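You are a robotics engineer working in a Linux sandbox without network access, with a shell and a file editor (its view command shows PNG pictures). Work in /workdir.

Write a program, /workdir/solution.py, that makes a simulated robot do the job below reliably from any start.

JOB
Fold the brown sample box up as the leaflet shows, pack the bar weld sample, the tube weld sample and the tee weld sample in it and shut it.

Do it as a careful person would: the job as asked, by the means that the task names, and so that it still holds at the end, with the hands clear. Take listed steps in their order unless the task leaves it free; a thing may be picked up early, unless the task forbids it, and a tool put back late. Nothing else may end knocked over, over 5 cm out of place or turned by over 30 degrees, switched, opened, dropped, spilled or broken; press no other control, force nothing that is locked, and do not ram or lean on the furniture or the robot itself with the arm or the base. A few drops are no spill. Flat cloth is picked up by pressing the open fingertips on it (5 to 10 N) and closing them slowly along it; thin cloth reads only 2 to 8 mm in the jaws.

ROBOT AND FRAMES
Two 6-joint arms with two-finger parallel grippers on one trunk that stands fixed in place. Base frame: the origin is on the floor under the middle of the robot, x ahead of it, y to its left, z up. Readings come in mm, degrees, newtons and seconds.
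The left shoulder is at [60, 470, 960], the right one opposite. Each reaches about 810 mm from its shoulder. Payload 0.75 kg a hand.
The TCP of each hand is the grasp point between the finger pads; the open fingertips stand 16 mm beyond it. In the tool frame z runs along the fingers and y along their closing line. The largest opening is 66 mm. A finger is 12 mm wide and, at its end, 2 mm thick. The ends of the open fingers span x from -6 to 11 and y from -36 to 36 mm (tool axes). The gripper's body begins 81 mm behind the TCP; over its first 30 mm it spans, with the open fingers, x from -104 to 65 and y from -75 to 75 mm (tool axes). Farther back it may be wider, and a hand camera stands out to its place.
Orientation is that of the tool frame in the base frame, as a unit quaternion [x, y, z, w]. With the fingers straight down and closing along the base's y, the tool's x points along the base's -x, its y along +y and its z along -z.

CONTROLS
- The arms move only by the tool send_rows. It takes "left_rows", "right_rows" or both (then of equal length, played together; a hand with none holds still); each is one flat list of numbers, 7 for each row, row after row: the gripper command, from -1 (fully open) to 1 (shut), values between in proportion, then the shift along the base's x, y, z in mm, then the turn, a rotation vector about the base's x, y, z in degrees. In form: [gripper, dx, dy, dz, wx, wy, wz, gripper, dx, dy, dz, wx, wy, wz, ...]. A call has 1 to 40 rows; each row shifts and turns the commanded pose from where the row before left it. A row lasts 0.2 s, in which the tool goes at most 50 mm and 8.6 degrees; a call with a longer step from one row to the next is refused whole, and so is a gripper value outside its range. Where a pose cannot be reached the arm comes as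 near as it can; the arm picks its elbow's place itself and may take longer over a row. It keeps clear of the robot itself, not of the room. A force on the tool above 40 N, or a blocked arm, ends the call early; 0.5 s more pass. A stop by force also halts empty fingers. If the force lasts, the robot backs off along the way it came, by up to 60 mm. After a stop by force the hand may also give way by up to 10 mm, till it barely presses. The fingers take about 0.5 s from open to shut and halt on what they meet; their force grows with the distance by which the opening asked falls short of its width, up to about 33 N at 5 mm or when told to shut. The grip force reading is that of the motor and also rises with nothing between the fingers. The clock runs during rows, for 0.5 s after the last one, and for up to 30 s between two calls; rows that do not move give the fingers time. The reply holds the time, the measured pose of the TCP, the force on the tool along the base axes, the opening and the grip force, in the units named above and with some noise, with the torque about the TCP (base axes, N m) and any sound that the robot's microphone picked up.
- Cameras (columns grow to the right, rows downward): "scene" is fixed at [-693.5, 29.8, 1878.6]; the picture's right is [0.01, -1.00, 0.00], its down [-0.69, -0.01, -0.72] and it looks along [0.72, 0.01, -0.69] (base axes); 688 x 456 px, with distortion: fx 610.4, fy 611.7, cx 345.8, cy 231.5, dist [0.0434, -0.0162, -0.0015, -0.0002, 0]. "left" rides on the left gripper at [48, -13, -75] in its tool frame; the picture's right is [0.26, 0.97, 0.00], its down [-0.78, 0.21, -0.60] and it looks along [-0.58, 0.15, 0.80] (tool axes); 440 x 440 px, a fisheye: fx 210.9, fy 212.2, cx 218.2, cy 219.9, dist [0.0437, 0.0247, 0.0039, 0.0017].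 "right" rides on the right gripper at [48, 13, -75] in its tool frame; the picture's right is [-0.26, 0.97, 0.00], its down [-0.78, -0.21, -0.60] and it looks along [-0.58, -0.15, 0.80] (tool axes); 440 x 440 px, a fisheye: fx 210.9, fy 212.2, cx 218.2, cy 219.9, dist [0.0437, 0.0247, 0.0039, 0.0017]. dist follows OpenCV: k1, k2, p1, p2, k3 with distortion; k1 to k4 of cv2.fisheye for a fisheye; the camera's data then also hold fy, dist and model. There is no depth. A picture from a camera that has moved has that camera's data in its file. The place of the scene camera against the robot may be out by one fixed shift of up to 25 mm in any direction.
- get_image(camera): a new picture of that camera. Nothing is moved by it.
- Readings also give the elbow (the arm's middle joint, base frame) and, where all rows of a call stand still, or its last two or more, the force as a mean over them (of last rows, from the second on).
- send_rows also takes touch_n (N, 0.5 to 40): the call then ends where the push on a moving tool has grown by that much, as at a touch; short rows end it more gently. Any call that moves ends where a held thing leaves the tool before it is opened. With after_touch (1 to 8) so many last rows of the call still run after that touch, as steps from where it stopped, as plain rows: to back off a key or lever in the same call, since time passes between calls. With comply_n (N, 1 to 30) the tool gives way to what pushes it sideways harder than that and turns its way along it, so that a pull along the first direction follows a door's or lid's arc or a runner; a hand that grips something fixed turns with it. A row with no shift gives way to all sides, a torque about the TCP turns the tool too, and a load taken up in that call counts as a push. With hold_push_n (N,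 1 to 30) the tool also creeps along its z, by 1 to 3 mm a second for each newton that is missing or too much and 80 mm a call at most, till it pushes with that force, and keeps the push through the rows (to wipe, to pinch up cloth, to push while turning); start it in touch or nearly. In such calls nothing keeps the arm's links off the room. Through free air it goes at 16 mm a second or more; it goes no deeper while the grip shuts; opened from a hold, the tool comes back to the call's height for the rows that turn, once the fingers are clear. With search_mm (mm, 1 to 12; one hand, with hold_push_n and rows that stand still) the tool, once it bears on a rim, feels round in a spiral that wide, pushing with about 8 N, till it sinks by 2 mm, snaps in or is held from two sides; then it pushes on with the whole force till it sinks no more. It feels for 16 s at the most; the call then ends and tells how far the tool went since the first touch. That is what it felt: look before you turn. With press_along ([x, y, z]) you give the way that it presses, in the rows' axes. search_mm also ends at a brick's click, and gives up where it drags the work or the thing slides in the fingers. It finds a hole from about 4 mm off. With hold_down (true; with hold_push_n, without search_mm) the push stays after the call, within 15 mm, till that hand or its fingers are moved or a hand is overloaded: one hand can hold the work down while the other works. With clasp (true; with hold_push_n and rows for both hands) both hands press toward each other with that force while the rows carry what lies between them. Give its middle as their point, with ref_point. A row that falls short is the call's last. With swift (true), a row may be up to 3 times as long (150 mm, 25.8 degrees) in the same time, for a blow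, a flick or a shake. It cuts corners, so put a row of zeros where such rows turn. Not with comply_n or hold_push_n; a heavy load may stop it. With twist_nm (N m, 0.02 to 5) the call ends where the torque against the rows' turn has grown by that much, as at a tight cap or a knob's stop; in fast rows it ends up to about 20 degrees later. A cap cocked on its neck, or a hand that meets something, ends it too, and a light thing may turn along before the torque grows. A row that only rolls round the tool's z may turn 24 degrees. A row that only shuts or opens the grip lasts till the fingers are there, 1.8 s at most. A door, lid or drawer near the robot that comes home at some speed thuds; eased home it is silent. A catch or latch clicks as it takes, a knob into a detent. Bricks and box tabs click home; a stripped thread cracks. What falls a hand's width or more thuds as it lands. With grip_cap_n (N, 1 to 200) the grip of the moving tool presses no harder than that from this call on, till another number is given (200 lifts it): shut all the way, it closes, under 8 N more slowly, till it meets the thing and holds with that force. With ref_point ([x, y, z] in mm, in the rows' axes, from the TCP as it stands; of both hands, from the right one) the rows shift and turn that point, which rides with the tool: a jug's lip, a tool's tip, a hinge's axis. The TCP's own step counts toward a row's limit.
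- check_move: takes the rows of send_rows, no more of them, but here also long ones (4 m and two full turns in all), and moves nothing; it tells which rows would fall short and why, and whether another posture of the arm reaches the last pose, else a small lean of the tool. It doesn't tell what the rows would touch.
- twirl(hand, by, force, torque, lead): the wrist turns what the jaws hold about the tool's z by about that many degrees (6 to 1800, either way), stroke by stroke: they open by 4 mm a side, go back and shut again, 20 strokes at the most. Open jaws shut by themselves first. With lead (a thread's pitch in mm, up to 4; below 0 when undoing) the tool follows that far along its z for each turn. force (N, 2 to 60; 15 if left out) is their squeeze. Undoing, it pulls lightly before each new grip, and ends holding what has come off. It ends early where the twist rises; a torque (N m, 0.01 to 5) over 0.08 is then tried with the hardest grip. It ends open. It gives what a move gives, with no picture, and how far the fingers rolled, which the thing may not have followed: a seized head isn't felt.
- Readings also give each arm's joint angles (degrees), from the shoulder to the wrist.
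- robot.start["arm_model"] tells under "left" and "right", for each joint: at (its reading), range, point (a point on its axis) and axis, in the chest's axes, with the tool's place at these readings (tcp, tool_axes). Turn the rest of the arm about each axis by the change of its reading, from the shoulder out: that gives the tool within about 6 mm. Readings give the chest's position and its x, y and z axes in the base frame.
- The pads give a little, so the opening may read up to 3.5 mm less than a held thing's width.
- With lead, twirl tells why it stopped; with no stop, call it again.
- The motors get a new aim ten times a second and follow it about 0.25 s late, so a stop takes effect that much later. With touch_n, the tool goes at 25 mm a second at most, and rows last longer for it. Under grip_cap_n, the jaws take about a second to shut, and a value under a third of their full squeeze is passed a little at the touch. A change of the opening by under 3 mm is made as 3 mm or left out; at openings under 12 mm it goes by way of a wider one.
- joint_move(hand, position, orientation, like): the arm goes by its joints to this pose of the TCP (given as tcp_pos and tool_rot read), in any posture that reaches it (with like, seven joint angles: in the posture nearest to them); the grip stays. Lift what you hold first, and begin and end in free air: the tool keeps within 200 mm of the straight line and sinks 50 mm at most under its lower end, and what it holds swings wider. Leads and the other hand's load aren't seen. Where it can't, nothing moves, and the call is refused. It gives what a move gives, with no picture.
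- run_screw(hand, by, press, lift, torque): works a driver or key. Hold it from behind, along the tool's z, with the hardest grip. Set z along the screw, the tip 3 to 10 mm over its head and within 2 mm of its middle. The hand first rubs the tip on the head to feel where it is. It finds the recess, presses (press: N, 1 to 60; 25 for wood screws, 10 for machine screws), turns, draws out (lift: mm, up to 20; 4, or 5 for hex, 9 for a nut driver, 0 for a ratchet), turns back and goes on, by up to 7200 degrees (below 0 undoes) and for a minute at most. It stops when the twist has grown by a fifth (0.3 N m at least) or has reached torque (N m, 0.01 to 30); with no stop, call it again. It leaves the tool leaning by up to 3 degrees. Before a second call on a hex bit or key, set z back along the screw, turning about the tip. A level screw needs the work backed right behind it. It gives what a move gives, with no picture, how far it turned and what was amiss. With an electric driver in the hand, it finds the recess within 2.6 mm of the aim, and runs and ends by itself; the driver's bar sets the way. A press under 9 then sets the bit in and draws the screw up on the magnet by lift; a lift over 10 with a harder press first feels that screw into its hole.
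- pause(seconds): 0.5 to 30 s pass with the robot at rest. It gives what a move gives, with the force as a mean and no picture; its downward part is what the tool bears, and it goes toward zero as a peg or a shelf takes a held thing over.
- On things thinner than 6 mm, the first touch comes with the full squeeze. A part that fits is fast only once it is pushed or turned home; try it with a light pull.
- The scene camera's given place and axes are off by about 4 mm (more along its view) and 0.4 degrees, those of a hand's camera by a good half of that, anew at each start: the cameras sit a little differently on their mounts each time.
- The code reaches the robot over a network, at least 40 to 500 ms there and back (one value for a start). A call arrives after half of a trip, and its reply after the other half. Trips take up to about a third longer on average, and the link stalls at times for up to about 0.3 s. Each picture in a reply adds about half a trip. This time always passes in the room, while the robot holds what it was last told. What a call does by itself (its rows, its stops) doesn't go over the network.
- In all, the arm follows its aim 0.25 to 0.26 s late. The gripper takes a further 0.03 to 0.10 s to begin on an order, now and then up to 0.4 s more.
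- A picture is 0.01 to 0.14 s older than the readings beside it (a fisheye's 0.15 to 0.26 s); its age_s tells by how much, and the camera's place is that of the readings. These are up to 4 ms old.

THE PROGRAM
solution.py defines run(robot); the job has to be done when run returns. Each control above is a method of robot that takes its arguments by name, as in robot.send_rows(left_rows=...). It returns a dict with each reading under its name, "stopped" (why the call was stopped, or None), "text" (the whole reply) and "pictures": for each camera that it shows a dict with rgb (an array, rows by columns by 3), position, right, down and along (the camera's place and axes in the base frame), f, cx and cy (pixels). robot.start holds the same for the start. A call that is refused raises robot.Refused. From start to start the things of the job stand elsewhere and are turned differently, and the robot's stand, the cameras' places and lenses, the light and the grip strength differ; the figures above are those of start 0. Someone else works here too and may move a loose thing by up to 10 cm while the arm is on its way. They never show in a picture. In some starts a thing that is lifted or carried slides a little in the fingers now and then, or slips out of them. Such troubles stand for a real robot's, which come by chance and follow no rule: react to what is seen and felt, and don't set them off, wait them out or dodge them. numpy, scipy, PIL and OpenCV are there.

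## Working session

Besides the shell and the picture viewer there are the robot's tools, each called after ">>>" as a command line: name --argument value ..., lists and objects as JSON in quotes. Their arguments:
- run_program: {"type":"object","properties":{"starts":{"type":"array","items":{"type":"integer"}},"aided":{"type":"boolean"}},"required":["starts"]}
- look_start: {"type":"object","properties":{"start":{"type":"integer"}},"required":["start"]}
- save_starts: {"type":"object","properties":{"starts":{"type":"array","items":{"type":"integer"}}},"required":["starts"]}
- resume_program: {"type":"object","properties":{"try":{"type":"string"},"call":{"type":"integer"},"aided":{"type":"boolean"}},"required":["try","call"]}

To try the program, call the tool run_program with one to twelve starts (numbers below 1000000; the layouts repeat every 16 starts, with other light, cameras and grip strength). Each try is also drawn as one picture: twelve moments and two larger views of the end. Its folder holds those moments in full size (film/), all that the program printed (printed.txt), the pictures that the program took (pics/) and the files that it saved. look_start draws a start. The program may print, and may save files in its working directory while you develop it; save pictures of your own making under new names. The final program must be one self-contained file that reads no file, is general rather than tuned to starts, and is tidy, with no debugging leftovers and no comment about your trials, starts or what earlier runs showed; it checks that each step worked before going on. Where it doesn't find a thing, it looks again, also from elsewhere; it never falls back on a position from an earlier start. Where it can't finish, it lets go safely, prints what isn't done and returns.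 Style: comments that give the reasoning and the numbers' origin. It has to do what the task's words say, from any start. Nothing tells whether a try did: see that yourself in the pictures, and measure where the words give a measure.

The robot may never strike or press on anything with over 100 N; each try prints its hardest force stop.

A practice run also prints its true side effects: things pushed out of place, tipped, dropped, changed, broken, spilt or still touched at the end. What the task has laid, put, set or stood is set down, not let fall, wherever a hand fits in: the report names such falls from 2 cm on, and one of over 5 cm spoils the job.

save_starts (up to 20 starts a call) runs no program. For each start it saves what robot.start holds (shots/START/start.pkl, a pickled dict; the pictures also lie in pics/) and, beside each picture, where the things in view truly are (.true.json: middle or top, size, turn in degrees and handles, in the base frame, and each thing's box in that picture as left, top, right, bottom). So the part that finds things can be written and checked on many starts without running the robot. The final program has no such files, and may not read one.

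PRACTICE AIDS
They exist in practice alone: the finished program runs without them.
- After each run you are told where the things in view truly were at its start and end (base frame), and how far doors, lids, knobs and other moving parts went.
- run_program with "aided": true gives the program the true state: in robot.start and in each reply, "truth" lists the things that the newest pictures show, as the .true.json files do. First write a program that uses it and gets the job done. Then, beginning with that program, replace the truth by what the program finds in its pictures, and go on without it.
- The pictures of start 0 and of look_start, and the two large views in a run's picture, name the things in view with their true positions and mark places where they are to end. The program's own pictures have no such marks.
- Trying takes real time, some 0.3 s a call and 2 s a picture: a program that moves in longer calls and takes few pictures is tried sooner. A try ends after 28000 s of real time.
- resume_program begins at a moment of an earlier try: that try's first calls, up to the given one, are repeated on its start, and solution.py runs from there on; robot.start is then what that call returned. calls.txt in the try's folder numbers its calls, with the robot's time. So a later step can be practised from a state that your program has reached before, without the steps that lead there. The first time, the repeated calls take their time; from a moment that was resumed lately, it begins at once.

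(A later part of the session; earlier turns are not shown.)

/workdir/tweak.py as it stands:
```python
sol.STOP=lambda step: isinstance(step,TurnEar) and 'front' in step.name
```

```bash
cd /workdir && sed -n 331,640p src/7_steps*; cat dv.py; cat fk.py; cat tv.py; cat o; cat build.sh
```

```text
    @staticmethod
    def top(z, force=0):
        return across(22, z, -60, push=(force / 4, -force))

    def done(self):
        return self.angle("front wall") > 78 and self.angle("wall top") + self.angle("inner wall") > 160

    def needs(self):
        return [self.need]

    def act(self):
        pusher, pincher = self.job.arrange(self.need)
        hold, start = self.hold(np.sign(pincher.way.origin[0])), self.angle("front wall")
        pincher.hold_down(hold, 18)
        entry = self.pushing(*on_panel(28, start, 9))
        pusher.come(backed(entry, 50), entry, check=False)
        self.job.tracker.expect(self.LATCHED, self.SPRUNG, {name: self.angle(name) for name in self.SPRUNG},
                                nudged=("left side", "right side"))
        pusher.play(*(self.pushing(*on_panel(27.5, angle, 4), push=(3, 0))
                      for angle in start + (90 - start) * steps(6)), rest=2)
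        pusher.play(self.pushing(-3, 28, 29, (3, -2)), least=6)
        pusher.play(self.pushing(-3, 28, 29, (2, -14)), least=3, rest=2)

        pincher.play(lifted(hold, 70 * Z), self.OVER)
        pincher.arm.trim()
        pincher.play(across(13, 22, 0, 31), across(8, 16.5, 3, 21, push=(0, -6)), pace=4, least=5)
        pincher.play(self.PINCH, least=4)
        pusher.play(self.pushing(-3, 26, 29, (3, -14)), least=3, rest=4)
        if not 7 < pincher.arm.opening() < 17:
            raise Setback("the walls did not come together")

        clear = self.pushing(-6, 30, 44)
        pusher.play(clear, least=3)
        pusher.play(backed(clear, 30), backed(self.top(68), 45))
        pusher.play(self.top(66), pace=15)
        pusher.arm.trim(1.5)
        self.press_home(pusher, pincher)
        pusher.play(self.top(62), backed(self.top(75), 50))
        pincher.let_go(34, 65)

    def press_home(self, pusher, pincher):
        clicks = self.job.link.clicks
        pusher.play(self.top(56), least=2)
        # A light pinch that is pushed down slides on the front wall and drags the inner one along.
        for squeeze, drag_down in ((8, 10), (12, 16), (15, 21)):
            pinch = self.PINCH._replace(push=-drag_down * Z)
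            pincher.play(pinch, least=3, cap=squeeze)
            for force in (15, 25, 30, 33):
                if force > -pusher.arm.push[2] and pusher.arm.force() < 33:  # the robot stops at 40 N
                    pusher.play(self.top(53, force), least=3, firm=True, rest=1)
            self.job.link.wait(6)
            pincher.play(pinch._replace(gap=16), least=3, rest=2, cap=FULL_GRIP)
            if self.job.link.clicks > clicks:
                break


class BendBack(Step):
    """Crease the back wall by tipping the finished tray over it, the lid lying on the bench."""

    PEAK = 92

    def __init__(self, job):
        super().__init__(job, "fold up the back wall", vec(0, 100, 0))
        swept = Shape(dict.fromkeys(HINGES, 0) | {"back wall": 20}).cloud()[FACE_POINTS[:, 1] > FLOOR_Y]
        self.need = alone(way for x in (-FLOOR_X, FLOOR_X) for way in ways(
            [backed(self.pose(0, 24), 60)] + [self.pose(angle) for angle in (0, 45, self.PEAK)],
            vec(x, FLOOR_Y, 0), cloud=swept))

    @staticmethod
    def pose(angle, gap=0, press=0):
        # The hand starts leaning back by half the swing, and so ends leaning forward by as much.
        swing = turn(-X, angle)
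        return Pose(CARD / 2 * Z + swing @ vec(0, -56.5, 18.5), swing @ turn(X, 42) @ tool_axes(-Z, X),
                    gap, -press * Z)

    def done(self):
        return self.angle("back wall") > 25

    def needs(self):
        return [self.need]

    def act(self):
        hand, = self.job.arrange(self.need)
        entry = self.pose(0, 24)
        hand.come(backed(entry, 60), entry)
        hand.grip(entry, "side wall")
        self.job.tracker.expect({"back wall": 38}, {"back wall": 10}, nudged=["lid"])
        hand.play(*(self.pose(self.PEAK * t, press=3) for t in steps(18)))
        self.job.link.wait(5)
        hand.play(*(self.pose(self.PEAK * (1 - t)) for t in steps(16)))
        hand.let_go(18, 60)


class Shut(Step):
    """Push the lid over from behind while the other hand holds the front wall.

    The outer finger does the pushing; near the end the inner one draws the flap
    in, so that it passes behind the front wall.  The wings follow their slope.
    """

    SHUT = {"back wall": 87, "lid": 92}
    RADIUS = 125  # of the push on the lid: the open jaws then just span to the flap

    def __init__(self, job):
        super().__init__(job, "shut the lid", vec(0, 10, 0))
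        self.start = 38
        keys = [backed(self.pose(38, outside=12), 70)] + [self.pose(angle) for angle in (38, 75, 100, 135, 156)]
        keys.append(self.pose(180, lean=-10))
        self.need = [(pusher, holder) for sign in (1, -1)
                     for pusher in ways(keys, *crease_frame("back wall", -45 * sign))
                     for holder in ways([backed(self.holding(72), 45), self.holding(51)],
                                        *crease_frame("front wall", -55 * sign))
                     if pusher.side != holder.side]

    @staticmethod
    def holding(z, force=0):
        return across(14, z, -60, push=(0, -force))

    def pose(self, angle, gap=OPEN, lean=None, outside=CARD / 2, press=0):
        """The push on the lid when it is at an angle to the bench; the back wall rises first."""
        if lean is None:
            lean = np.interp(angle, (38, 75, 100, 135), (-35, -15, 0, 25))
        hinge = on_panel(WIDTH["back wall"], min(90, self.start + max(0, angle - self.lid_angle())))
        # A finger that leans over the lid meets its far edge before its tip does.
        outside += max(0, (WIDTH["lid"] - self.RADIUS) * sin(90 + lean - angle))
        return across(*on_panel(self.RADIUS, angle, outside, hinge), lean, gap, -1, (0, -press))

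    def lid_angle(self):
        return self.start + max(0, self.angle("lid"))

    def done(self):
        return self.angle("back wall") + self.angle("lid") > 174

    def needs(self):
        return [self.need]

    def act(self):
        hand, holder = self.job.arrange(self.need)
        self.start = self.angle("back wall")
        first = self.lid_angle()
        entry = self.pose(first, outside=12)
        swing = [self.pose(first + (142 - first) * t) for t in steps((142 - first) / 4.5) if first < 142]
        tuck = [self.pose(152), self.pose(156, 38), self.pose(162, 33), self.pose(168, 30),
                self.pose(170, 40, 12), self.pose(172, 60, 0)]
        press = self.pose(180, lean=-10, press=12)
        if swing:
            holder.come(backed(self.holding(72), 45), self.holding(64), check=False)
            holder.play(self.holding(51, 15), least=4, firm=True)
        hand.come(backed(entry, 70), entry, check=False)
        self.job.tracker.expect(self.SHUT, {"back wall": 88, "lid": 70}, {"back wall": 50, "lid": 30})
        if swing:
            hand.play(*swing)
            holder.play(self.holding(57), backed(self.holding(72), 70))
            self.job.park(holder.arm)
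        hand.play(*tuck[4 * (first > 160):], pace=4, least=4)
        hand.play(press, pace=3, rest=3)
        self.job.link.wait(4)
        hand.play(lifted(press, 10 * Z), lifted(press, 80 * Z), least=3)
        self.job.link.wait(8)  # a lid that is not held by its flap creeps open meanwhile


class Pack(Step):
    """Set the samples down side by side in the tray, their long sides along its sides."""

    COUNT = 3
    SLOTS = (0, -48, 48)  # leave a finger's room beside the widest sample, 36 mm
    TIP_HEIGHT = 7        # above the tee's flange, and well down the flat bar's side
    SPREAD = 54
    patience = 14

    def __init__(self, job):
        super().__init__(job, "pack the three weld samples", np.zeros(3))
        self.packed = []  # where they lie along the tray's x

    def done(self):
        return len(self.packed) >= self.COUNT

    def grasps(self, sample):
        """(cost, side, pitch, pose) of the grasps in reach, best first.

        The hand leans to reach farther: along the sample (pitch), a little across
        it, or askew; the closing jaws turn the sample into line.
        """
        job = self.job
        trials = np.array(list(itertools.product(
            (0, 180), (0, -12, 12, -24, 24, -36, 36), (0, -10, 10, -20, 20), (0, -15, 15, -30, 30, -42, 42))))
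        half, skew, roll, pitch = trials.T
        tools = turn(Z, sample.heading + half + skew) @ turn(X, roll) @ turn(Y, pitch) @ tool_axes(-Z, Y)
        heights = np.maximum(self.TIP_HEIGHT, 2 + abs(tools[:, 2, :2]) @ (6, self.SPREAD / 2))
        tips = np.c_[np.tile(sample.centre, (len(tools), 1)), job.tracker.height() + heights]
        balls = hand_balls(tips, tools, self.SPREAD)
        everything = job.bench.samples
        job.bench.set_samples([other for other in everything if other is not sample])
        room = np.minimum(job.bench.room(balls, HAND_RADII), cloud_room(balls, HAND_RADII, job.tracker.shape().cloud()))
        job.bench.set_samples(everything)
        found = []
        for side in SIDES:
            margin = joint_margin(inverse(side, tips, tools))
            cost = abs(trials) @ (0, 0.35, 0.5, 0.1) - np.minimum(margin, 20) - np.minimum(room, 5)
            found += [(cost[k], side, pitch[k], Pose(tips[k], tools[k], self.SPREAD))
                      for k in np.flatnonzero((margin > job.caution) & (room > -15))]
        return sorted(found, key=lambda grasp: grasp[0])

    def settings(self, side, pitch):
        """Ways to set down a sample taken at a pitch; up to 15 degrees of that it can right itself."""
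        cloud, found = Shape(self.job.tracker.angles() | Latch.LATCHED).cloud(), []
        free = sorted(self.SLOTS, key=lambda x: -min([abs(x - other) for other in self.packed] + [40]))
        for x, heading, less in itertools.product(free[:self.COUNT - len(self.packed)], (90, -90), (0, 15)):
            lean = np.sign(pitch) * max(0, abs(pitch) - less)
            pose = Pose(vec(0, 0, CARD + self.TIP_HEIGHT), turn(Y, lean) @ tool_axes(-Z, Y), 34)
            way = Way(side, 1, [pose, lifted(pose, 65 * Z)], x * X, heading)
            if abs(lean) <= 30 and cloud_room(way.balls, way.radii, cloud) > -8:
                found.append((way,))
        return found

    def choices(self, sample):
        """For each hand and pitch that will do, the best grasp and the options to set down."""
        best = {}
        for grasp in self.grasps(sample):
            best.setdefault(grasp[1:3], grasp)
        least = min((grasp[0] for grasp in best.values()), default=0)
        return [(grasp, self.settings(*key)) for key, grasp in best.items() if grasp[0] < least + 20]

    def need(self, sample):
        return [option for _, options in self.choices(sample) for option in options]

    def needs(self):
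        return [need for need in map(self.need, self.job.bench.samples) if need]

    def plan(self, sample):
        """The grasp and the way to set down that do best together, where the box now lies."""
        pairs = [(grasp[0] - min(margin, 20), grasp, option[0]) for grasp, options in self.choices(sample) if options
                 for margin, option in zip(self.job.margins(options), options) if margin >= self.job.caution - 3]
        if not pairs:
            raise Setback("no hand can bring the sample to the tray")
        _, (_, side, _, pose), way = min(pairs, key=lambda pair: pair[0])
        return self.job.arms[side], pose, way

    def nearest(self, samples, point, within):
        near = [sample for sample in samples if norm(sample.centre - point) < within]
        if not near:
            raise Setback("the sample is not where it was seen")
        return min(near, key=lambda sample: norm(sample.centre - point))

    def act(self):
        job = self.job
        if not self.needs():
            job.search(self.needs)
            self.count_in_tray()
            return
        sample = max((s for s in job.bench.samples if self.need(s)), key=lambda s: job.margins(self.need(s)).max())
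        job.arrange(self.need(sample), park=False)
        arm, pose, way = self.plan(self.nearest(job.bench.samples, sample.centre, 130))
        job.make_room(arm.side)
        # From 170 mm back the camera sees the whole sample past the fingertips.
        job.travel(arm, backed(pose, 170), rest=2)
        sample = self.nearest(job.bench.spot_samples(job.picture(arm)), pose.tip[:2], 20)
        picker, pose, way = self.plan(sample)
        if picker is arm:
            self.fetch(arm, pose, Hand(job, way))

    def fetch(self, arm, pose, hand):
        job = self.job
        job.travel(arm, backed(pose, 50))
        arm.play(backed(pose, 25))
        arm.trim(1.5)
        held = pose._replace(tip=np.r_[pose.tip[:2], job.tracker.height() + self.TIP_HEIGHT], gap=0)
        arm.play(pose, pace=12)
        arm.play(held, least=4)
        self.check_load(arm)
        job.bench.set_samples([s for s in job.bench.samples if norm(s.centre - pose.tip[:2]) > 20])
        setting, above = (key._replace(gap=0) for key in hand.way.keys)
        try:
            arm.play(lifted(held, 68 * Z))
            self.check_load(arm)
            job.travel(arm, hand.world(above), lowest=60)
            self.check_load(arm)
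            hand.play(lifted(setting, 14 * Z), pace=15)
            arm.trim(1.5)
        except Setback:
            if arm.opening() > 1.5:
                job.travel(arm, lifted(held, 68 * Z), lowest=60)
                self.set_down(arm, held)
            raise
        self.check_load(arm)
        self.set_down(arm, hand.world(setting))
        self.packed.append(hand.way.origin[0])
        job.tracker.may_have_moved()

    @staticmethod
    def check_load(arm):
        if arm.opening() < 1.5:  # the thinnest part, the tee's web, reads over 3
            raise Setback("the sample is not in the jaws")

    @staticmethod
    def set_down(arm, pose):
        arm.play(pose._replace(push=-2 * Z), pace=5, rest=1)
        free = pose._replace(gap=max(arm.opening() + 11, 16))
        arm.play(free, least=3)
        arm.play(lifted(free, 75 * Z))

    def count_in_tray(self):
        """Note samples that have come to lie in the tray otherwise than by being set there."""
        for x in self.job.samples_in_tray():
            if all(abs(x - other) > 18 for other in self.packed):
                self.packed.append(x)
"""Development harness: logs against the truth, saves states for resume. Not part of the final program."""
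import os; os.environ['OMP_NUM_THREADS']=os.environ['OPENBLAS_NUM_THREADS']='1'
import pickle,glob,traceback,time,sys,numpy as np,cv2
cv2.setNumThreads(1)
import sol; from sol import *
OUT=open('out.txt','w'); TR=open('trace.txt','w')
def say(*a): print(*a,file=OUT,flush=True); print('#',*a,file=TR,flush=True)
NAME=lambda n:n.replace('brown sample box ','').replace('brown sample ','').replace('lid wing','wing').replace('lid flap','flap')
AB=lambda n:''.join(w[0] for w in n.split()) if ' ' in n else n
f0=lambda v:','.join(f'{x:.0f}' for x in v); f1=lambda v:','.join(f'{x:.1f}' for x in v)
class Proxy:
    def __init__(s,r): s.r=r; s.start=r.start; s.Refused=r.Refused; s.n=0; s.T={}; s.shown={}; s.job=None; s.time=0; s.note(r.start); s.pics=[]
    def note(s,r):
        s.time=r.get('time',s.time)
        for t in r.get('truth') or []: s.T[NAME(t['name'])]=t
    def true(s): return {n:t['now'] for n,t in s.T.items() if 'now' in t}
    def place(s): b=s.T['box']; return vec(*b['centre'][:2],b['yaw'])
    def diff(s):
        if 'box' not in s.T: return ''
        v={AB(n):round(a) for n,a in s.true().items()}; b=s.T['box']; v['@']=f0(s.place())+(f"t{b['tilt']}" if b['tilt'] else '')
        v.update({n[:3]:f0([*t['centre'],t['yaw']]) for n,t in s.T.items() if 'weld' in n or n=='leaflet'})
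        ch={k:a for k,a in v.items() if (a!=s.shown.get(k) if isinstance(a,str) else abs(a-s.shown.get(k,0))>1)}; s.shown.update(ch)
        return ' '.join(f'{k}={a}' for k,a in ch.items())
    def __getattr__(s,f):
        def call(**kw):
            r=getattr(s.r,f)(**kw); s.n+=1; s.note(r); fr=sys._getframe(1); names=[]
            while fr and len(names)<2:
                if fr.f_code.co_name not in ('move','send','play','wait','picture','w','call'): names.append(fr.f_code.co_name+(f':{fr.f_lineno}' if not names else ''))
                fr=fr.f_back
            L=f'{s.n} '+names[0]
            if f=='send_rows':
                h='left' if 'left_rows' in kw else 'right'; a=s.job.arms[h]; s.job.link.readings=r; B=turn(Z,s.job.tracker.place()[2])
                L+=f" {h[0]} e{f0((forward(h,a.joints())[0]-a.aimed().tip)@B)} F{f0(vec(*r[h+'_wrist_force'])@B)} g{r[h+'_finger_gap']}"
            if f=='get_image': s.pics.append((s.n,kw['camera'],r['pictures'][kw['camera']],dict(s.T),pickle.dumps(s.job.tracker.__dict__))); L+=f' pic{len(s.pics)-1}'
            ex=[l[:170] for l in r['text'].split('\n') if l.startswith('heard') or 'out of reach' in l]+([r['stopped'][:80]] if r['stopped'] else [])
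            print(L,*ex,s.diff(),file=TR,flush=True)
            if ex and not(r['stopped'] and 'left the tool' in r['stopped']): print(' ',s.n,*ex,file=OUT,flush=True)
            return r
        return call
def wrapm(cls,name,before=None,after=None):
    f=getattr(cls,name)
    def w(self,*a,**k):
        if before: before(self,*a)
        r=f(self,*a,**k)
        if after: after(self,r,*a)
        return r
    setattr(cls,name,w)
KEEP=('tries','bends','graspable','packed','start')
def run(robot):
    P=Proxy(robot); S={}; resumed=robot.start['time']>0.5
    if resumed:
        d=open('/workdir/cfg.txt').read().split(); old={}
        for f in [f for k in d for f in glob.glob(f'/workdir/runs/{k}*/states.pkl')]: old.update({(f,n):v for n,v in pickle.load(open(f,'rb')).items()})
        key=min(old,key=lambda k:abs(old[k]['time']-robot.start['time'])+norm(vec(*old[k]['readings']['left_tcp_pos'])-robot.start['left_tcp_pos'])); st=old[key]; P.start=st['start']; P.n=key[1]; P.T={**st['T'],**P.T}; say('resume',key,st['time'],robot.start['time'])
    job=P.job=Job(P); total=len(job.steps); start=P.start
    def dump():
        pickle.dump(S,open('states.pkl','wb')); pickle.dump((job.mounts,P.pics),open('pics.pkl','wb'))
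    def errs():
        if 'box' not in P.T: return f'@{f0(job.tracker.place())} '+' '.join(f'{AB(n)}={a:.0f}' for n,a in job.tracker.angles().items() if abs(a)>5)
        e=job.tracker.place()-P.place(); e[2]=wrap(e[2]); e[:2]=e[:2]@turn(Z,P.place()[2])[:2,:2]; A=job.tracker.angles(); st=job.steps[0] if job.steps else None
        mine=[getattr(st,'name','')]+{Latch:['front wall','wall top','inner wall'],BendBack:['back wall'],Shut:['back wall','lid']}.get(type(st),[])
        return f'@{f0(P.place())} e{f0(e)} '+' '.join(f'{AB(n)}={a:.0f}({A[n]-a:+.0f})' for n,a in P.true().items() if n in mine or abs(A[n]-a)>7)
    def save(step):
        if hasattr(sol,'STOP') and sol.STOP(step): raise KeyboardInterrupt
        S[P.n]=dict(time=P.time,T=dict(P.T),start={**start,'pictures':{k:{**v,'rgb':0} for k,v in start['pictures'].items()}},readings={k:v for k,v in job.link.readings.items() if k!='pictures'},tracker=pickle.dumps(job.tracker.__dict__),
            bench=(job.bench.inside.astype('f2'),job.bench.standing.astype('f2'),[tuple(x) for x in job.bench.samples]),arms=pickle.dumps({h:{k:v for k,v in a.__dict__.items() if k!='link'} for h,a in job.arms.items()}),busy=job.busy,left=len(job.steps),
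            step={k:(v-1 if k=='tries' else pickle.loads(pickle.dumps(v))) for k,v in step.__dict__.items() if k in KEEP}); dump()
        say(f"[{P.n}] {P.time:.0f}s {AB(getattr(step,'name',type(step).__name__))}#{step.tries}")
    for cls in (Fold,RaiseFront,TurnEar,Latch,BendBack,Pack,Shut): wrapm(cls,'act',before=save)
    wrapm(Job,'look',after=lambda s,r,*a:say('  look',P.n,errs()))
    wrapm(Job,'confirm',after=lambda s,r,*a:print('#  confirm',errs(),file=TR,flush=True))
    wrapm(Tracker,'observe',after=lambda s,r,v,*a:r or say('  unexplained',P.n,a))
    wrapm(Planner,'first_leg',after=lambda s,r,*a:say(f'  move {r[0].side[0]} {f0(job.tracker.place())} > {f0(r[1][-1])}'))
    wrapm(Job,'arrange',after=lambda s,r,need,*a:print('#  hands',[(h.arm.side[0],f0(h.way.origin),int(h.way.flip[0])) for h in r],f'{s.margins(need).max():.0f}',file=TR,flush=True))
    def surveyed(s,r):
        say('survey',P.n,errs(),f'h{s.tracker.height():.1f}',f1(s.arms['left'].offsets),f1(s.arms['right'].offsets),[f0([*k.centre,k.heading,k.length,k.width]) for k in s.bench.samples],[n[:3]+f0([*t['centre'][:2],t['yaw']]) for n,t in P.T.items() if 'weld' in n])
    wrapm(Job,'survey',after=surveyed); sol.print=lambda t:(say('!',P.n,t),print(t))
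    if resumed:
        job.tracker.__dict__.update(pickle.loads(st['tracker'])); b=job.bench=Bench.__new__(Bench); b.tracker=job.tracker; b.inside,b.standing=(x.astype('f4') for x in st['bench'][:2]); b.set_samples([Sample(*x) for x in st['bench'][2]])
        for h,d in pickle.loads(st['arms']).items(): job.arms[h].__dict__.update(d)
        job.link.readings=st['readings']; job.busy=st['busy']; job.steps=job.steps[-st['left']:]; job.steps[0].__dict__.update(st['step']); job.survey=lambda:None
    if os.path.exists('/workdir/tweak.py'): exec(open('/workdir/tweak.py').read(),{**vars(sol),'sol':sol,'job':job,'P':P,'say':say})
    try: job.run()
    except KeyboardInterrupt: say('stop')
    except Exception: say(traceback.format_exc()[-900:])
    finally: dump(); say('end',P.n,f'{P.time:.0f}s cpu{time.process_time():.0f}',' '.join(f'{AB(n)}={a:.0f}' for n,a in P.true().items()))
"""dry run of planner and steps on saved bench maps (dev only)"""
import sys,traceback,os; from tv import *; import sol
def truth(s):
    T={}
    for f in glob.glob(f'/workdir/shots/{s}/pics/*.true.json'):
        for t in json.load(open(f))['things']: T[t['name']]=t
    return T
class Fake:
    class Refused(Exception): pass
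    def __init__(s,n): s.start=pickle.load(open(f'/workdir/shots/{n}/start.pkl','rb')); s.r=dict(s.start); s.r['text']=''; s.t=0; s.n=0
    def rep(s,dt): s.t+=dt+.3; s.n+=1; return dict(s.r)
    def joint_move(s,hand,position,orientation,like): return s.rep(1)
    def pause(s,seconds): return s.rep(seconds)
    def send_rows(s,grip_cap_n=None,**kw):
        (k,rows),=kw.items(); h=k[:-5]; rows=np.reshape(rows,(-1,7)); assert len(rows)<=40 and norm(rows[:,1:4]).max()<=50 and norm(rows[:,4:]).max()<=8.6
        p=vec(*s.r[h+'_tcp_pos']); R=Rotation.from_quat(s.r[h+'_tool_rot']).as_matrix()
        for r in rows: p=p+r[1:4]; R=turn_by(r[4:])@R
        s.r[h+'_tcp_pos']=p; s.r[h+'_tool_rot']=Rotation.from_matrix(R).as_quat(); s.r[h+'_finger_gap']=max(33*(1-r[0]),s.grip); return s.rep(.5+.2*len(rows))
    grip=2
def dry(n,verbose=True,seed=0):
    rng=np.random.default_rng(seed); rb=Fake(n); j=Job(rb); T=truth(n); b=T['brown sample box']; j.tracker.mean[PLACE]=*b['centre'][:2],b['yaw']; log=[]
    j.bench=Bench.__new__(Bench); j.bench.tracker=j.tracker; j.bench.inside,j.bench.standing=pickle.load(open(f'/workdir/maps/{n}.pkl','rb'))
    j.bench.set_samples([Sample(vec(*t['centre'][:2]),t['yaw'],t['size'][0]+6,t['size'][1]+8) for k,t in T.items() if 'weld' in k])
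    j.survey=lambda:[j.park(a) for a in j.arms.values()]; j.confirm=lambda a:None; j.picture=lambda a:None; j.bench.spot_samples=lambda v:j.bench.samples; j.samples_in_tray=lambda:[]
    def look(f): j.view_of(j.arms[j.busy],j.on_box(f)); j.tracker.outcomes=[{}]; j.tracker.mean[PLACE]+=rng.normal(size=3)*(3,3,.7)
    j.look=look; Hand.check_grip=lambda s,w:None; Arm.trim=lambda s,t=0:None; fs=Job.finish_step; P=Planner.first_leg; A=Job.arrange
    def leg(s,goal):
        g,p=P(s,goal); log.append(f'>{g.side[0]}({p[-1][0]:.0f},{p[-1][1]:.0f},{p[-1][2]:.0f})'); return g,p
    def arrange(need,park=True):
        hs=A(j,need,park); log.append(''.join(h.arm.side[0] for h in hs)+f'{j.margins(need).max():.0f}'); return hs
    def step(st):
        rb.grip=10 if isinstance(st,(Latch,Pack)) else 2; log.append('|'+''.join(w[0] for w in getattr(st,'name',type(st).__name__).split())); fs(j,st)
    Planner.first_leg=leg; j.finish_step=step; j.arrange=arrange; sol.print=lambda s:log.append('!'+s[:110]); t0=time.time()
    try: j.run()
    except Exception: log.append(traceback.format_exc()[-700:])
    Planner.first_leg=P; print(n,f'{rb.t:.0f}s {rb.n}c cpu{time.time()-t0:.0f}',' '.join(log)); return j
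if __name__=='__main__':
    for n in sys.argv[1:]: dry(int(n))
import glob,pickle,time,sys,json
from sol import *
from dev import load
np.set_printoptions(suppress=True,precision=1,linewidth=200)
def mounts(start):
    m={}
    for side in SIDES:
        tool=Rotation.from_quat(start[side+'_tool_rot']).as_matrix(); tcp=vec(*start[side+'_tcp_pos']); eye,axes=camera_pose(start['pictures'][side]); m[side]=(eye-tcp)@tool-TIP,tool.T@axes
    return m
def draw(view,shape,sc=1):
    im=view.rgb.copy(); o=shape.outline(view.eye)
    if sc!=1: im=cv2.resize(im,None,fx=sc,fy=sc,interpolation=cv2.INTER_CUBIC)
    for p,b in zip((view.project(o.points)+.5)*sc-.5,o.on_bench): cv2.circle(im,(int(round(p[0])),int(round(p[1]))),1 if sc>1 else 0,(0,255,0) if b else (255,0,255),-1)
    return im
def mkview(f,m):
    c=load(f); side=f.split('_')[-1][:-4]; v=View(side,c,m[side]); v.rgb=c['rgb']; return v
def benchmap(b,T=None):
    im=np.zeros((*b.inside.shape,3),np.uint8); im[b.inside>0]=(60,80,140); im[b.standing<0]=(255,255,255); im[b.loose<0]=(255,255,0)
    i,j=b.cells(b.tracker.shape().points(EDGE_POINTS,EDGE_OWNERS)); im[i,j]=(255,150,0); im[(190-60)//5]=(0,255,255)
    return np.ascontiguousarray(im[::-1,::-1])
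def save(tiles,cols):
    from PIL import Image
    tiles=tiles+[tiles[0]*0]*(-len(tiles)%cols); Image.fromarray(np.vstack([np.hstack(tiles[i:i+cols]) for i in range(0,len(tiles),cols)])).save('/workdir/v/a.png')
if __name__=='__main__':
  tiles=[]
  for s in (3,4,5,7,10,13):
    d=f'runs/017_start{s}'; start,L,P=pickle.load(open(d+'/log.pkl','rb')); m=mounts(start); T=P[-1][4]
    views=[mkview(f,m) for f in sorted(glob.glob(d+'/pics/*t.png'))]; t=Tracker(); t0=time.time(); v0=t.find_blank(views); t1=time.time()
    ok=[t.observe(v,30) for v in views if v is not v0]; t2=time.time(); b=Bench(t,views); t3=time.time()
    print(s,bool(v0),''.join('.x'[not o] for o in ok),t.place()-[*T['box']['centre'][:2],T['box']['yaw']],f'{t.height():.1f} times {t1-t0:.1f} {t2-t1:.1f} {t3-t2:.1f}',t.mean[:6],t.mean[12:18])
    for k in b.samples:
        n,x=min(((n,x) for n,x in T.items() if 'weld' in n),key=lambda a:norm(k.centre-a[1]['centre'][:2])); print('   ',n[:4],k.centre-x['centre'][:2],f"{(k.heading-x['yaw']+90)%180-90:.0f} {k.length:.0f}x{k.width:.0f}",end='')
    print(); tiles.append(benchmap(b))
  save(tiles,3)
#!/bin/bash
for d in /workdir/runs/$1*/; do echo "== $(basename $d)"; cat $d/${2:-out}.txt; done
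#!/bin/bash
cd /workdir; cat src/[1-8]_*.py > sol.py; python3 -c "import sol" && wc -l sol.py
```

```bash
cd /workdir && ./o 049_start4 trace | sed -n 1,110p; ./o 049_start13 trace; ls runs/049_start4
```

```text
== 049_start4
1 regain_command:229 @=380,250,71 bar=409,-130,748,116 tub=552,-5,750,-60 tee=602,-158,750,-4
2 survey:1878 l e-0,-0,-3 F-8,6,-5 g66.0 
3 regain_command:229 
4 survey:1878 r e-2,0,-4 F-12,9,-6 g66.0 
5 travel:1790 r e0,-1,2 F6,-1,4 g66.0 
6 travel:1790 l e-1,-2,-2 F-10,13,-8 g66.0 
7 overviews:1872 pic0 
8 travel:1790 l e0,-2,-2 F9,-6,4 g66.0 lea=743,349,873,-38
9 overviews:1872 pic1 
10 travel:1790 l e-1,-2,-2 F8,-4,4 g66.0 
11 overviews:1872 pic2 
12 travel:1790 l e3,-2,1 F6,0,4 g66.0 
13 travel:1790 r e-2,1,-3 F-8,-14,-8 g66.0 
14 overviews:1872 pic3 
15 travel:1790 r e3,-1,-1 F9,4,5 g66.0 
16 overviews:1872 pic4 
17 travel:1790 r e3,-2,2 F8,3,3 g66.0 
18 overviews:1872 pic5 
19 travel:1790 r e0,2,-5 F-12,-0,2 g66.0 
20 view_of:1840 pic6 
21 travel:1790 r e1,2,-4 F1,0,4 g66.0 
22 view_of:1840 pic7 
23 travel:1790 r e0,-3,-2 F2,-1,4 g66.0 
24 view_of:1840 pic8 
25 travel:1790 r e-1,-1,-4 F-17,5,-1 g66.0 
26 view_of:1840 pic9 
27 travel:1790 r e1,-2,0 F2,-7,4 g66.0 
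28 travel:1790 l e-1,1,-0 F-7,-2,1 g66.0 
29 view_of:1840 pic10 
30 travel:1790 l e-1,1,-0 F7,6,-2 g66.0 
31 view_of:1840 pic11 
32 travel:1790 l e1,0,1 F2,-1,3 g66.0 
33 travel:1790 l e1,1,1 F2,-1,2 g66.0 
34 view_of:1840 pic12 
35 travel:1790 l e0,1,0 F2,-6,3 g66.0 
36 view_of:1840 pic13 
# survey 36 @380,250,71 e3,1,0 ls=0(-0) h740.8 0.4,-0.2,0.3,0.4,0.0,4.3 0.3,-0.3,-0.4,0.5,-0.7,5.1 ['556,-3,121,127,24', '588,-111,179,65,17'] ['bar409,-130,116', 'tub552,-5,-60', 'tee602,-158,-4']
# [36] 95s ls#1
#  hands [('l', '-92,0,0', -1)] 80
37 travel:1790 l e0,2,-2 F7,9,0 g62.9 
38 confirm:1863 pic14 
#  confirm @380,250,71 e3,1,0 ls=0(-0)
39 come:1132 l e-0,0,0 F-0,-3,4 g62.9 
40 pinch:1250 l e0,2,-0 F-2,-3,26 g62.2 
41 pinch:1251 l e-4,2,-1 F-5,-4,13 g48.6 @=379,247,71
42 roll:1243 l e5,5,-8 F-2,-2,9 g18.4 @=379,245,70
43 roll:1243 l e-3,7,-3 F2,9,10 g0.0 @=378,243,70
44 pinch:1258 l e2,1,-1 F6,9,12 g62.9 @=386,257,71
45 pinch:1259 l e1,2,-2 F1,0,-6 g62.9 
46 travel:1790 l e1,4,-2 F0,-0,-6 g66.0 
47 view_of:1840 pic15 
#   look 47 @386,257,71 e4,0,0 ls=0(+5)
# [47] 116s ls#2
#  hands [('l', '-92,0,0', -1)] 76
48 travel:1790 l e-1,-1,-4 F-1,-1,4 g62.9 
49 confirm:1863 pic16 
#  confirm @386,257,71 e3,-0,0 ls=0(+2)
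50 come:1132 l e-0,-0,-1 F-1,-2,3 g62.9 
51 trim:321 l e0,2,-3 F-6,-9,-6 g62.9 
52 trim:321 l e0,1,2 F1,2,-6 g62.9 
53 pinch:1250 l e1,2,0 F4,6,22 g62.6 
54 pinch:1251 l e-3,2,-1 F-6,-5,10 g48.3 @=386,255,71
55 roll:1243 l e4,4,-6 F-1,-3,10 g28.6 @=387,256,70
56 roll:1243 l e1,4,-4 F5,8,3 g0.0 @=384,251,69
57 pinch:1258 l e2,1,-1 F4,6,5 g62.6 @=391,265,70
58 pinch:1259 l e-0,-0,0 F0,-1,-6 g62.6 
59 travel:1790 l e3,1,-2 F1,2,-6 g65.6 
60 view_of:1840 pic17 
#   look 60 @391,265,70 e4,1,0 ls=0(+1)
# [60] 137s ls#3
#  hands [('l', '-92,0,0', -1)] 76
61 travel:1790 l e0,1,-1 F-1,-0,3 g62.6 
62 confirm:1863 pic18 
#  confirm @391,265,70 e4,1,0 ls=0(+0)
63 come:1132 l e1,1,1 F-0,-3,3 g62.6 
64 trim:321 l e-1,2,-2 F-0,1,4 g62.6 
65 trim:321 l e0,0,-2 F-3,-4,-2 g62.6 
66 pinch:1250 l e1,1,0 F2,1,27 g61.9 
67 pinch:1251 l e-3,1,-1 F-5,-3,14 g49.3 @=390,263,70
68 roll:1243 l e6,2,-10 F-1,-3,15 g11.9 @=388,259,69
69 roll:1243 l e-1,4,-2 F2,5,5 g0.0 @=388,261,70
70 pinch:1258 l e5,-1,-1 F7,9,12 g62.6 @=394,272,71
71 pinch:1259 l e-0,-1,-2 F1,-1,-6 g62.6 
72 travel:1790 l e-3,-0,-2 F1,2,-5 g66.0 
73 view_of:1840 pic19 
#   look 73 @394,272,71 e3,1,0 ls=0(+17)
# [73] 159s ls#4
#  hands [('l', '-92,0,0', -1)] 76
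74 travel:1790 l e-3,-4,-5 F-2,-0,4 g60.9 
75 confirm:1863 pic20 
#  confirm @394,272,71 e3,2,0 ls=0(+13)
76 come:1132 l e-1,1,0 F-2,-3,2 g60.9 
77 trim:321 l e-0,0,-1 F-2,-3,2 g60.9 
78 trim:321 l e-0,1,-1 F-3,-6,-0 g60.9 
79 pinch:1250 l e0,2,0 F-2,-2,20 g60.5 
80 pinch:1251 l e-4,2,-1 F-5,-1,9 g47.9 @=393,270,71
81 roll:1243 l e4,4,-7 F-1,1,10 g21.8 @=392,268,70
82 roll:1243 l e-1,6,-11 F-3,5,12 g0.0 @=391,267,69
83 pinch:1255 
84 roll:1243 l e1,3,-1 F1,2,-3 g0.0 @=395,275,70
85 pinch:1258 l e10,-1,-1 F7,9,11 g61.5 @=400,283,71
86 pinch:1259 l e1,-0,-1 F0,-0,-6 g61.2 @=399,282,71
87 travel:1790 l e0,-0,-1 F-1,-1,-6 g66.0 
88 view_of:1840 pic21 
#   look 88 @399,282,71 e4,1,1 ls=1(+14)
# [88] 188s ls#5
#  hands [('l', '-92,0,0', -1)] 69
89 travel:1790 l e-4,1,1 F-1,-1,4 g61.9 
90 confirm:1863 pic22 
== 049_start13
1 regain_command:229 @=397,-6,-5 bar=304,-328,748,88 tub=341,-233,750,131 tee=527,-316,750,-174
# ! 1 Stopped: the left arm would fall short. Not done: fold up the left side; fold up the right side; turn in the left back ear; turn in the right back ear; turn in the left front ear; turn in the right front ear; fold up the inner wall; fold up the front wall; roll the inner wall over and latch it; fold up the left wing; fold up the right wing; fold up the flap; fold up the back wall; pack the three weld samples; shut the lid.
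2 withdraw:1811 l e0,-1,-0 F-5,10,-2 g65.9 
3 withdraw:1812 l e0,-2,-0 F-9,17,-6 g65.9 
4 regain_command:229 
5 travel:1790 l e1,2,1 F6,2,3 g65.9 
6 regain_command:229 
7 travel:1790 r e-0,-0,-1 F7,0,4 g65.9 
# end 7 11s cpu0 ls=0 lbe=0 lfe=-0 bw=-0 fw=-0 wt=-0 iw=0 lw=0 rs=0 lid=0 rbe=0 rfe=-0 flap=0
calls.txt
film
film.png
out.txt
pics
pics.pkl
printed.txt
solution.py
states.pkl
trace.txt
```

```bash
cd /workdir; ./o 049_start2 trace | sed -n 40,100p
```

```text
# survey 38 @468,6,-8 e-1,3,1 ls=0(-0) h737.5 1.0,0.1,0.3,-0.8,1.6,3.4 1.0,0.6,-0.2,-2.1,-0.8,-0.2 ['500,314,173,134,13', '609,-244,176,71,51', '629,-153,77,96,34', '465,-229,123,83,54'] ['bar605,-251,0', 'tub627,-157,-109', 'tee462,-240,-28']
# [38] 109s ls#1
#   move l 468,10,-7 > 393,25,-7
39 travel:1790 l e2,1,-4 F-12,6,2 g66.0 lea=801,88,873,-84
40 travel:1790 l e2,1,-4 F-10,5,1 g66.0 
41 confirm:1863 pic14 
#  confirm @468,6,-8 e-1,4,1 ls=0(-0)
42 come:1132 l e-0,1,-2 F1,-2,3 g66.0 
43 trim:321 l e-1,1,-2 F-6,3,-1 g66.0 
44 trim:321 l e1,-0,-2 F7,-3,-5 g66.0 
45 drag:1182 l e0,0,0 F4,-1,15 g66.0 
46 drag:1186 l e-1,0,0 F11,-2,3 g66.0 @=423,18,-2
47 drag:1189 l e-1,0,0 F7,-3,-6 g66.0 @=422,18,-2
48 drag:1190 l e1,-1,-1 F1,-0,-5 g66.0 
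49 travel:1790 l e-1,-0,-4 F-11,12,-4 g66.0 
50 view_of:1840 pic15 
#   look 50 @422,18,-2 e-1,3,0 ls=0(-0)
#   move l 421,21,-2 > 391,21,-2
51 travel:1790 l e5,2,-2 F10,-6,-4 g66.0 
52 confirm:1863 pic16 
#  confirm @422,18,-2 e-1,3,0 ls=0(-0)
53 come:1132 l e3,3,-1 F1,-0,4 g66.0 
54 trim:321 l e-2,-1,-2 F9,-4,-5 g66.0 
55 trim:321 l e-1,0,-1 F1,-2,-5 g66.0 
56 drag:1182 l e-1,0,0 F2,-3,14 g65.8 
57 drag:1186 l e-1,2,0 F9,-3,3 g66.0 @=404,20,0
58 drag:1189 l e-1,-0,0 F7,-4,-6 g66.0 @=403,19,0
59 drag:1190 l e-1,-1,-2 F-0,1,-6 g66.0 
60 travel:1790 l e-1,-3,-2 F-9,14,-3 g66.0 
61 view_of:1840 pic17 
#   look 61 @403,19,0 e-1,2,1 ls=0(-0)
#  hands [('l', '-92,25,0', 1)] -7
62 travel:1790 l e3,0,0 F4,-7,-2 g63.0 
63 confirm:1863 pic18 
#  confirm @403,19,0 e-1,3,1 ls=0(-0)
64 come:1132 l e1,1,-2 F1,-2,3 g63.0 
65 trim:321 l e-0,2,-2 F-1,2,-0 g63.0 
66 trim:321 l e-0,-0,-2 F3,-4,-6 g63.0 
67 pinch:1250 l e-0,-0,2 F1,-1,23 g62.6 
68 pinch:1251 l e-7,-1,1 F-5,6,21 g46.0 @=399,18,0
69 roll:1243 l e-6,-1,-0 F-10,12,25 g45.3 ls=29
70 roll:1243 l e-4,-3,-1 F-12,12,26 g44.9 ls=50 @=401,17,0
71 pinch:1255 @=401,16,0
72 roll:1243 l e4,1,2 F3,-2,-1 g1.2 stopped in row 5 (left hand): the held thing left the tool; the commanded pose i ls=21 @=402,18,0
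73 roll:1243 l e-1,-2,4 F7,-11,-6 g0.0 
74 pinch:1258 l e1,-2,4 F8,-9,-5 g62.3 @=386,17,-1
75 pinch:1259 l e0,-6,11 F6,-10,-4 g62.3 
76 regain_command:229 
77 travel:1790 l e-2,-2,-2 F-0,-1,-5 g66.0 
78 view_of:1840 pic19 
#   look 78 @386,17,-1 e-1,2,1 ls=20(-1)
# [78] 188s ls#2
# ! 78 To fold up the left side: the box could not be brought within reach; looking again.
79 travel:1790 l e-3,-3,-2 F6,-12,1 g66.0 
80 view_of:1840 pic20 
#   look 80 @386,17,-1 e-2,2,1 ls=20(-2)
# [80] 190s ls#3
# ! 80 To fold up the left side: the box could not be brought within reach; looking again.
81 travel:1790 l e-3,-3,-1 F6,-11,1 g66.0 
82 view_of:1840 pic21 
#   look 82 @386,17,-1 e-1,2,1 ls=20(-2)
```

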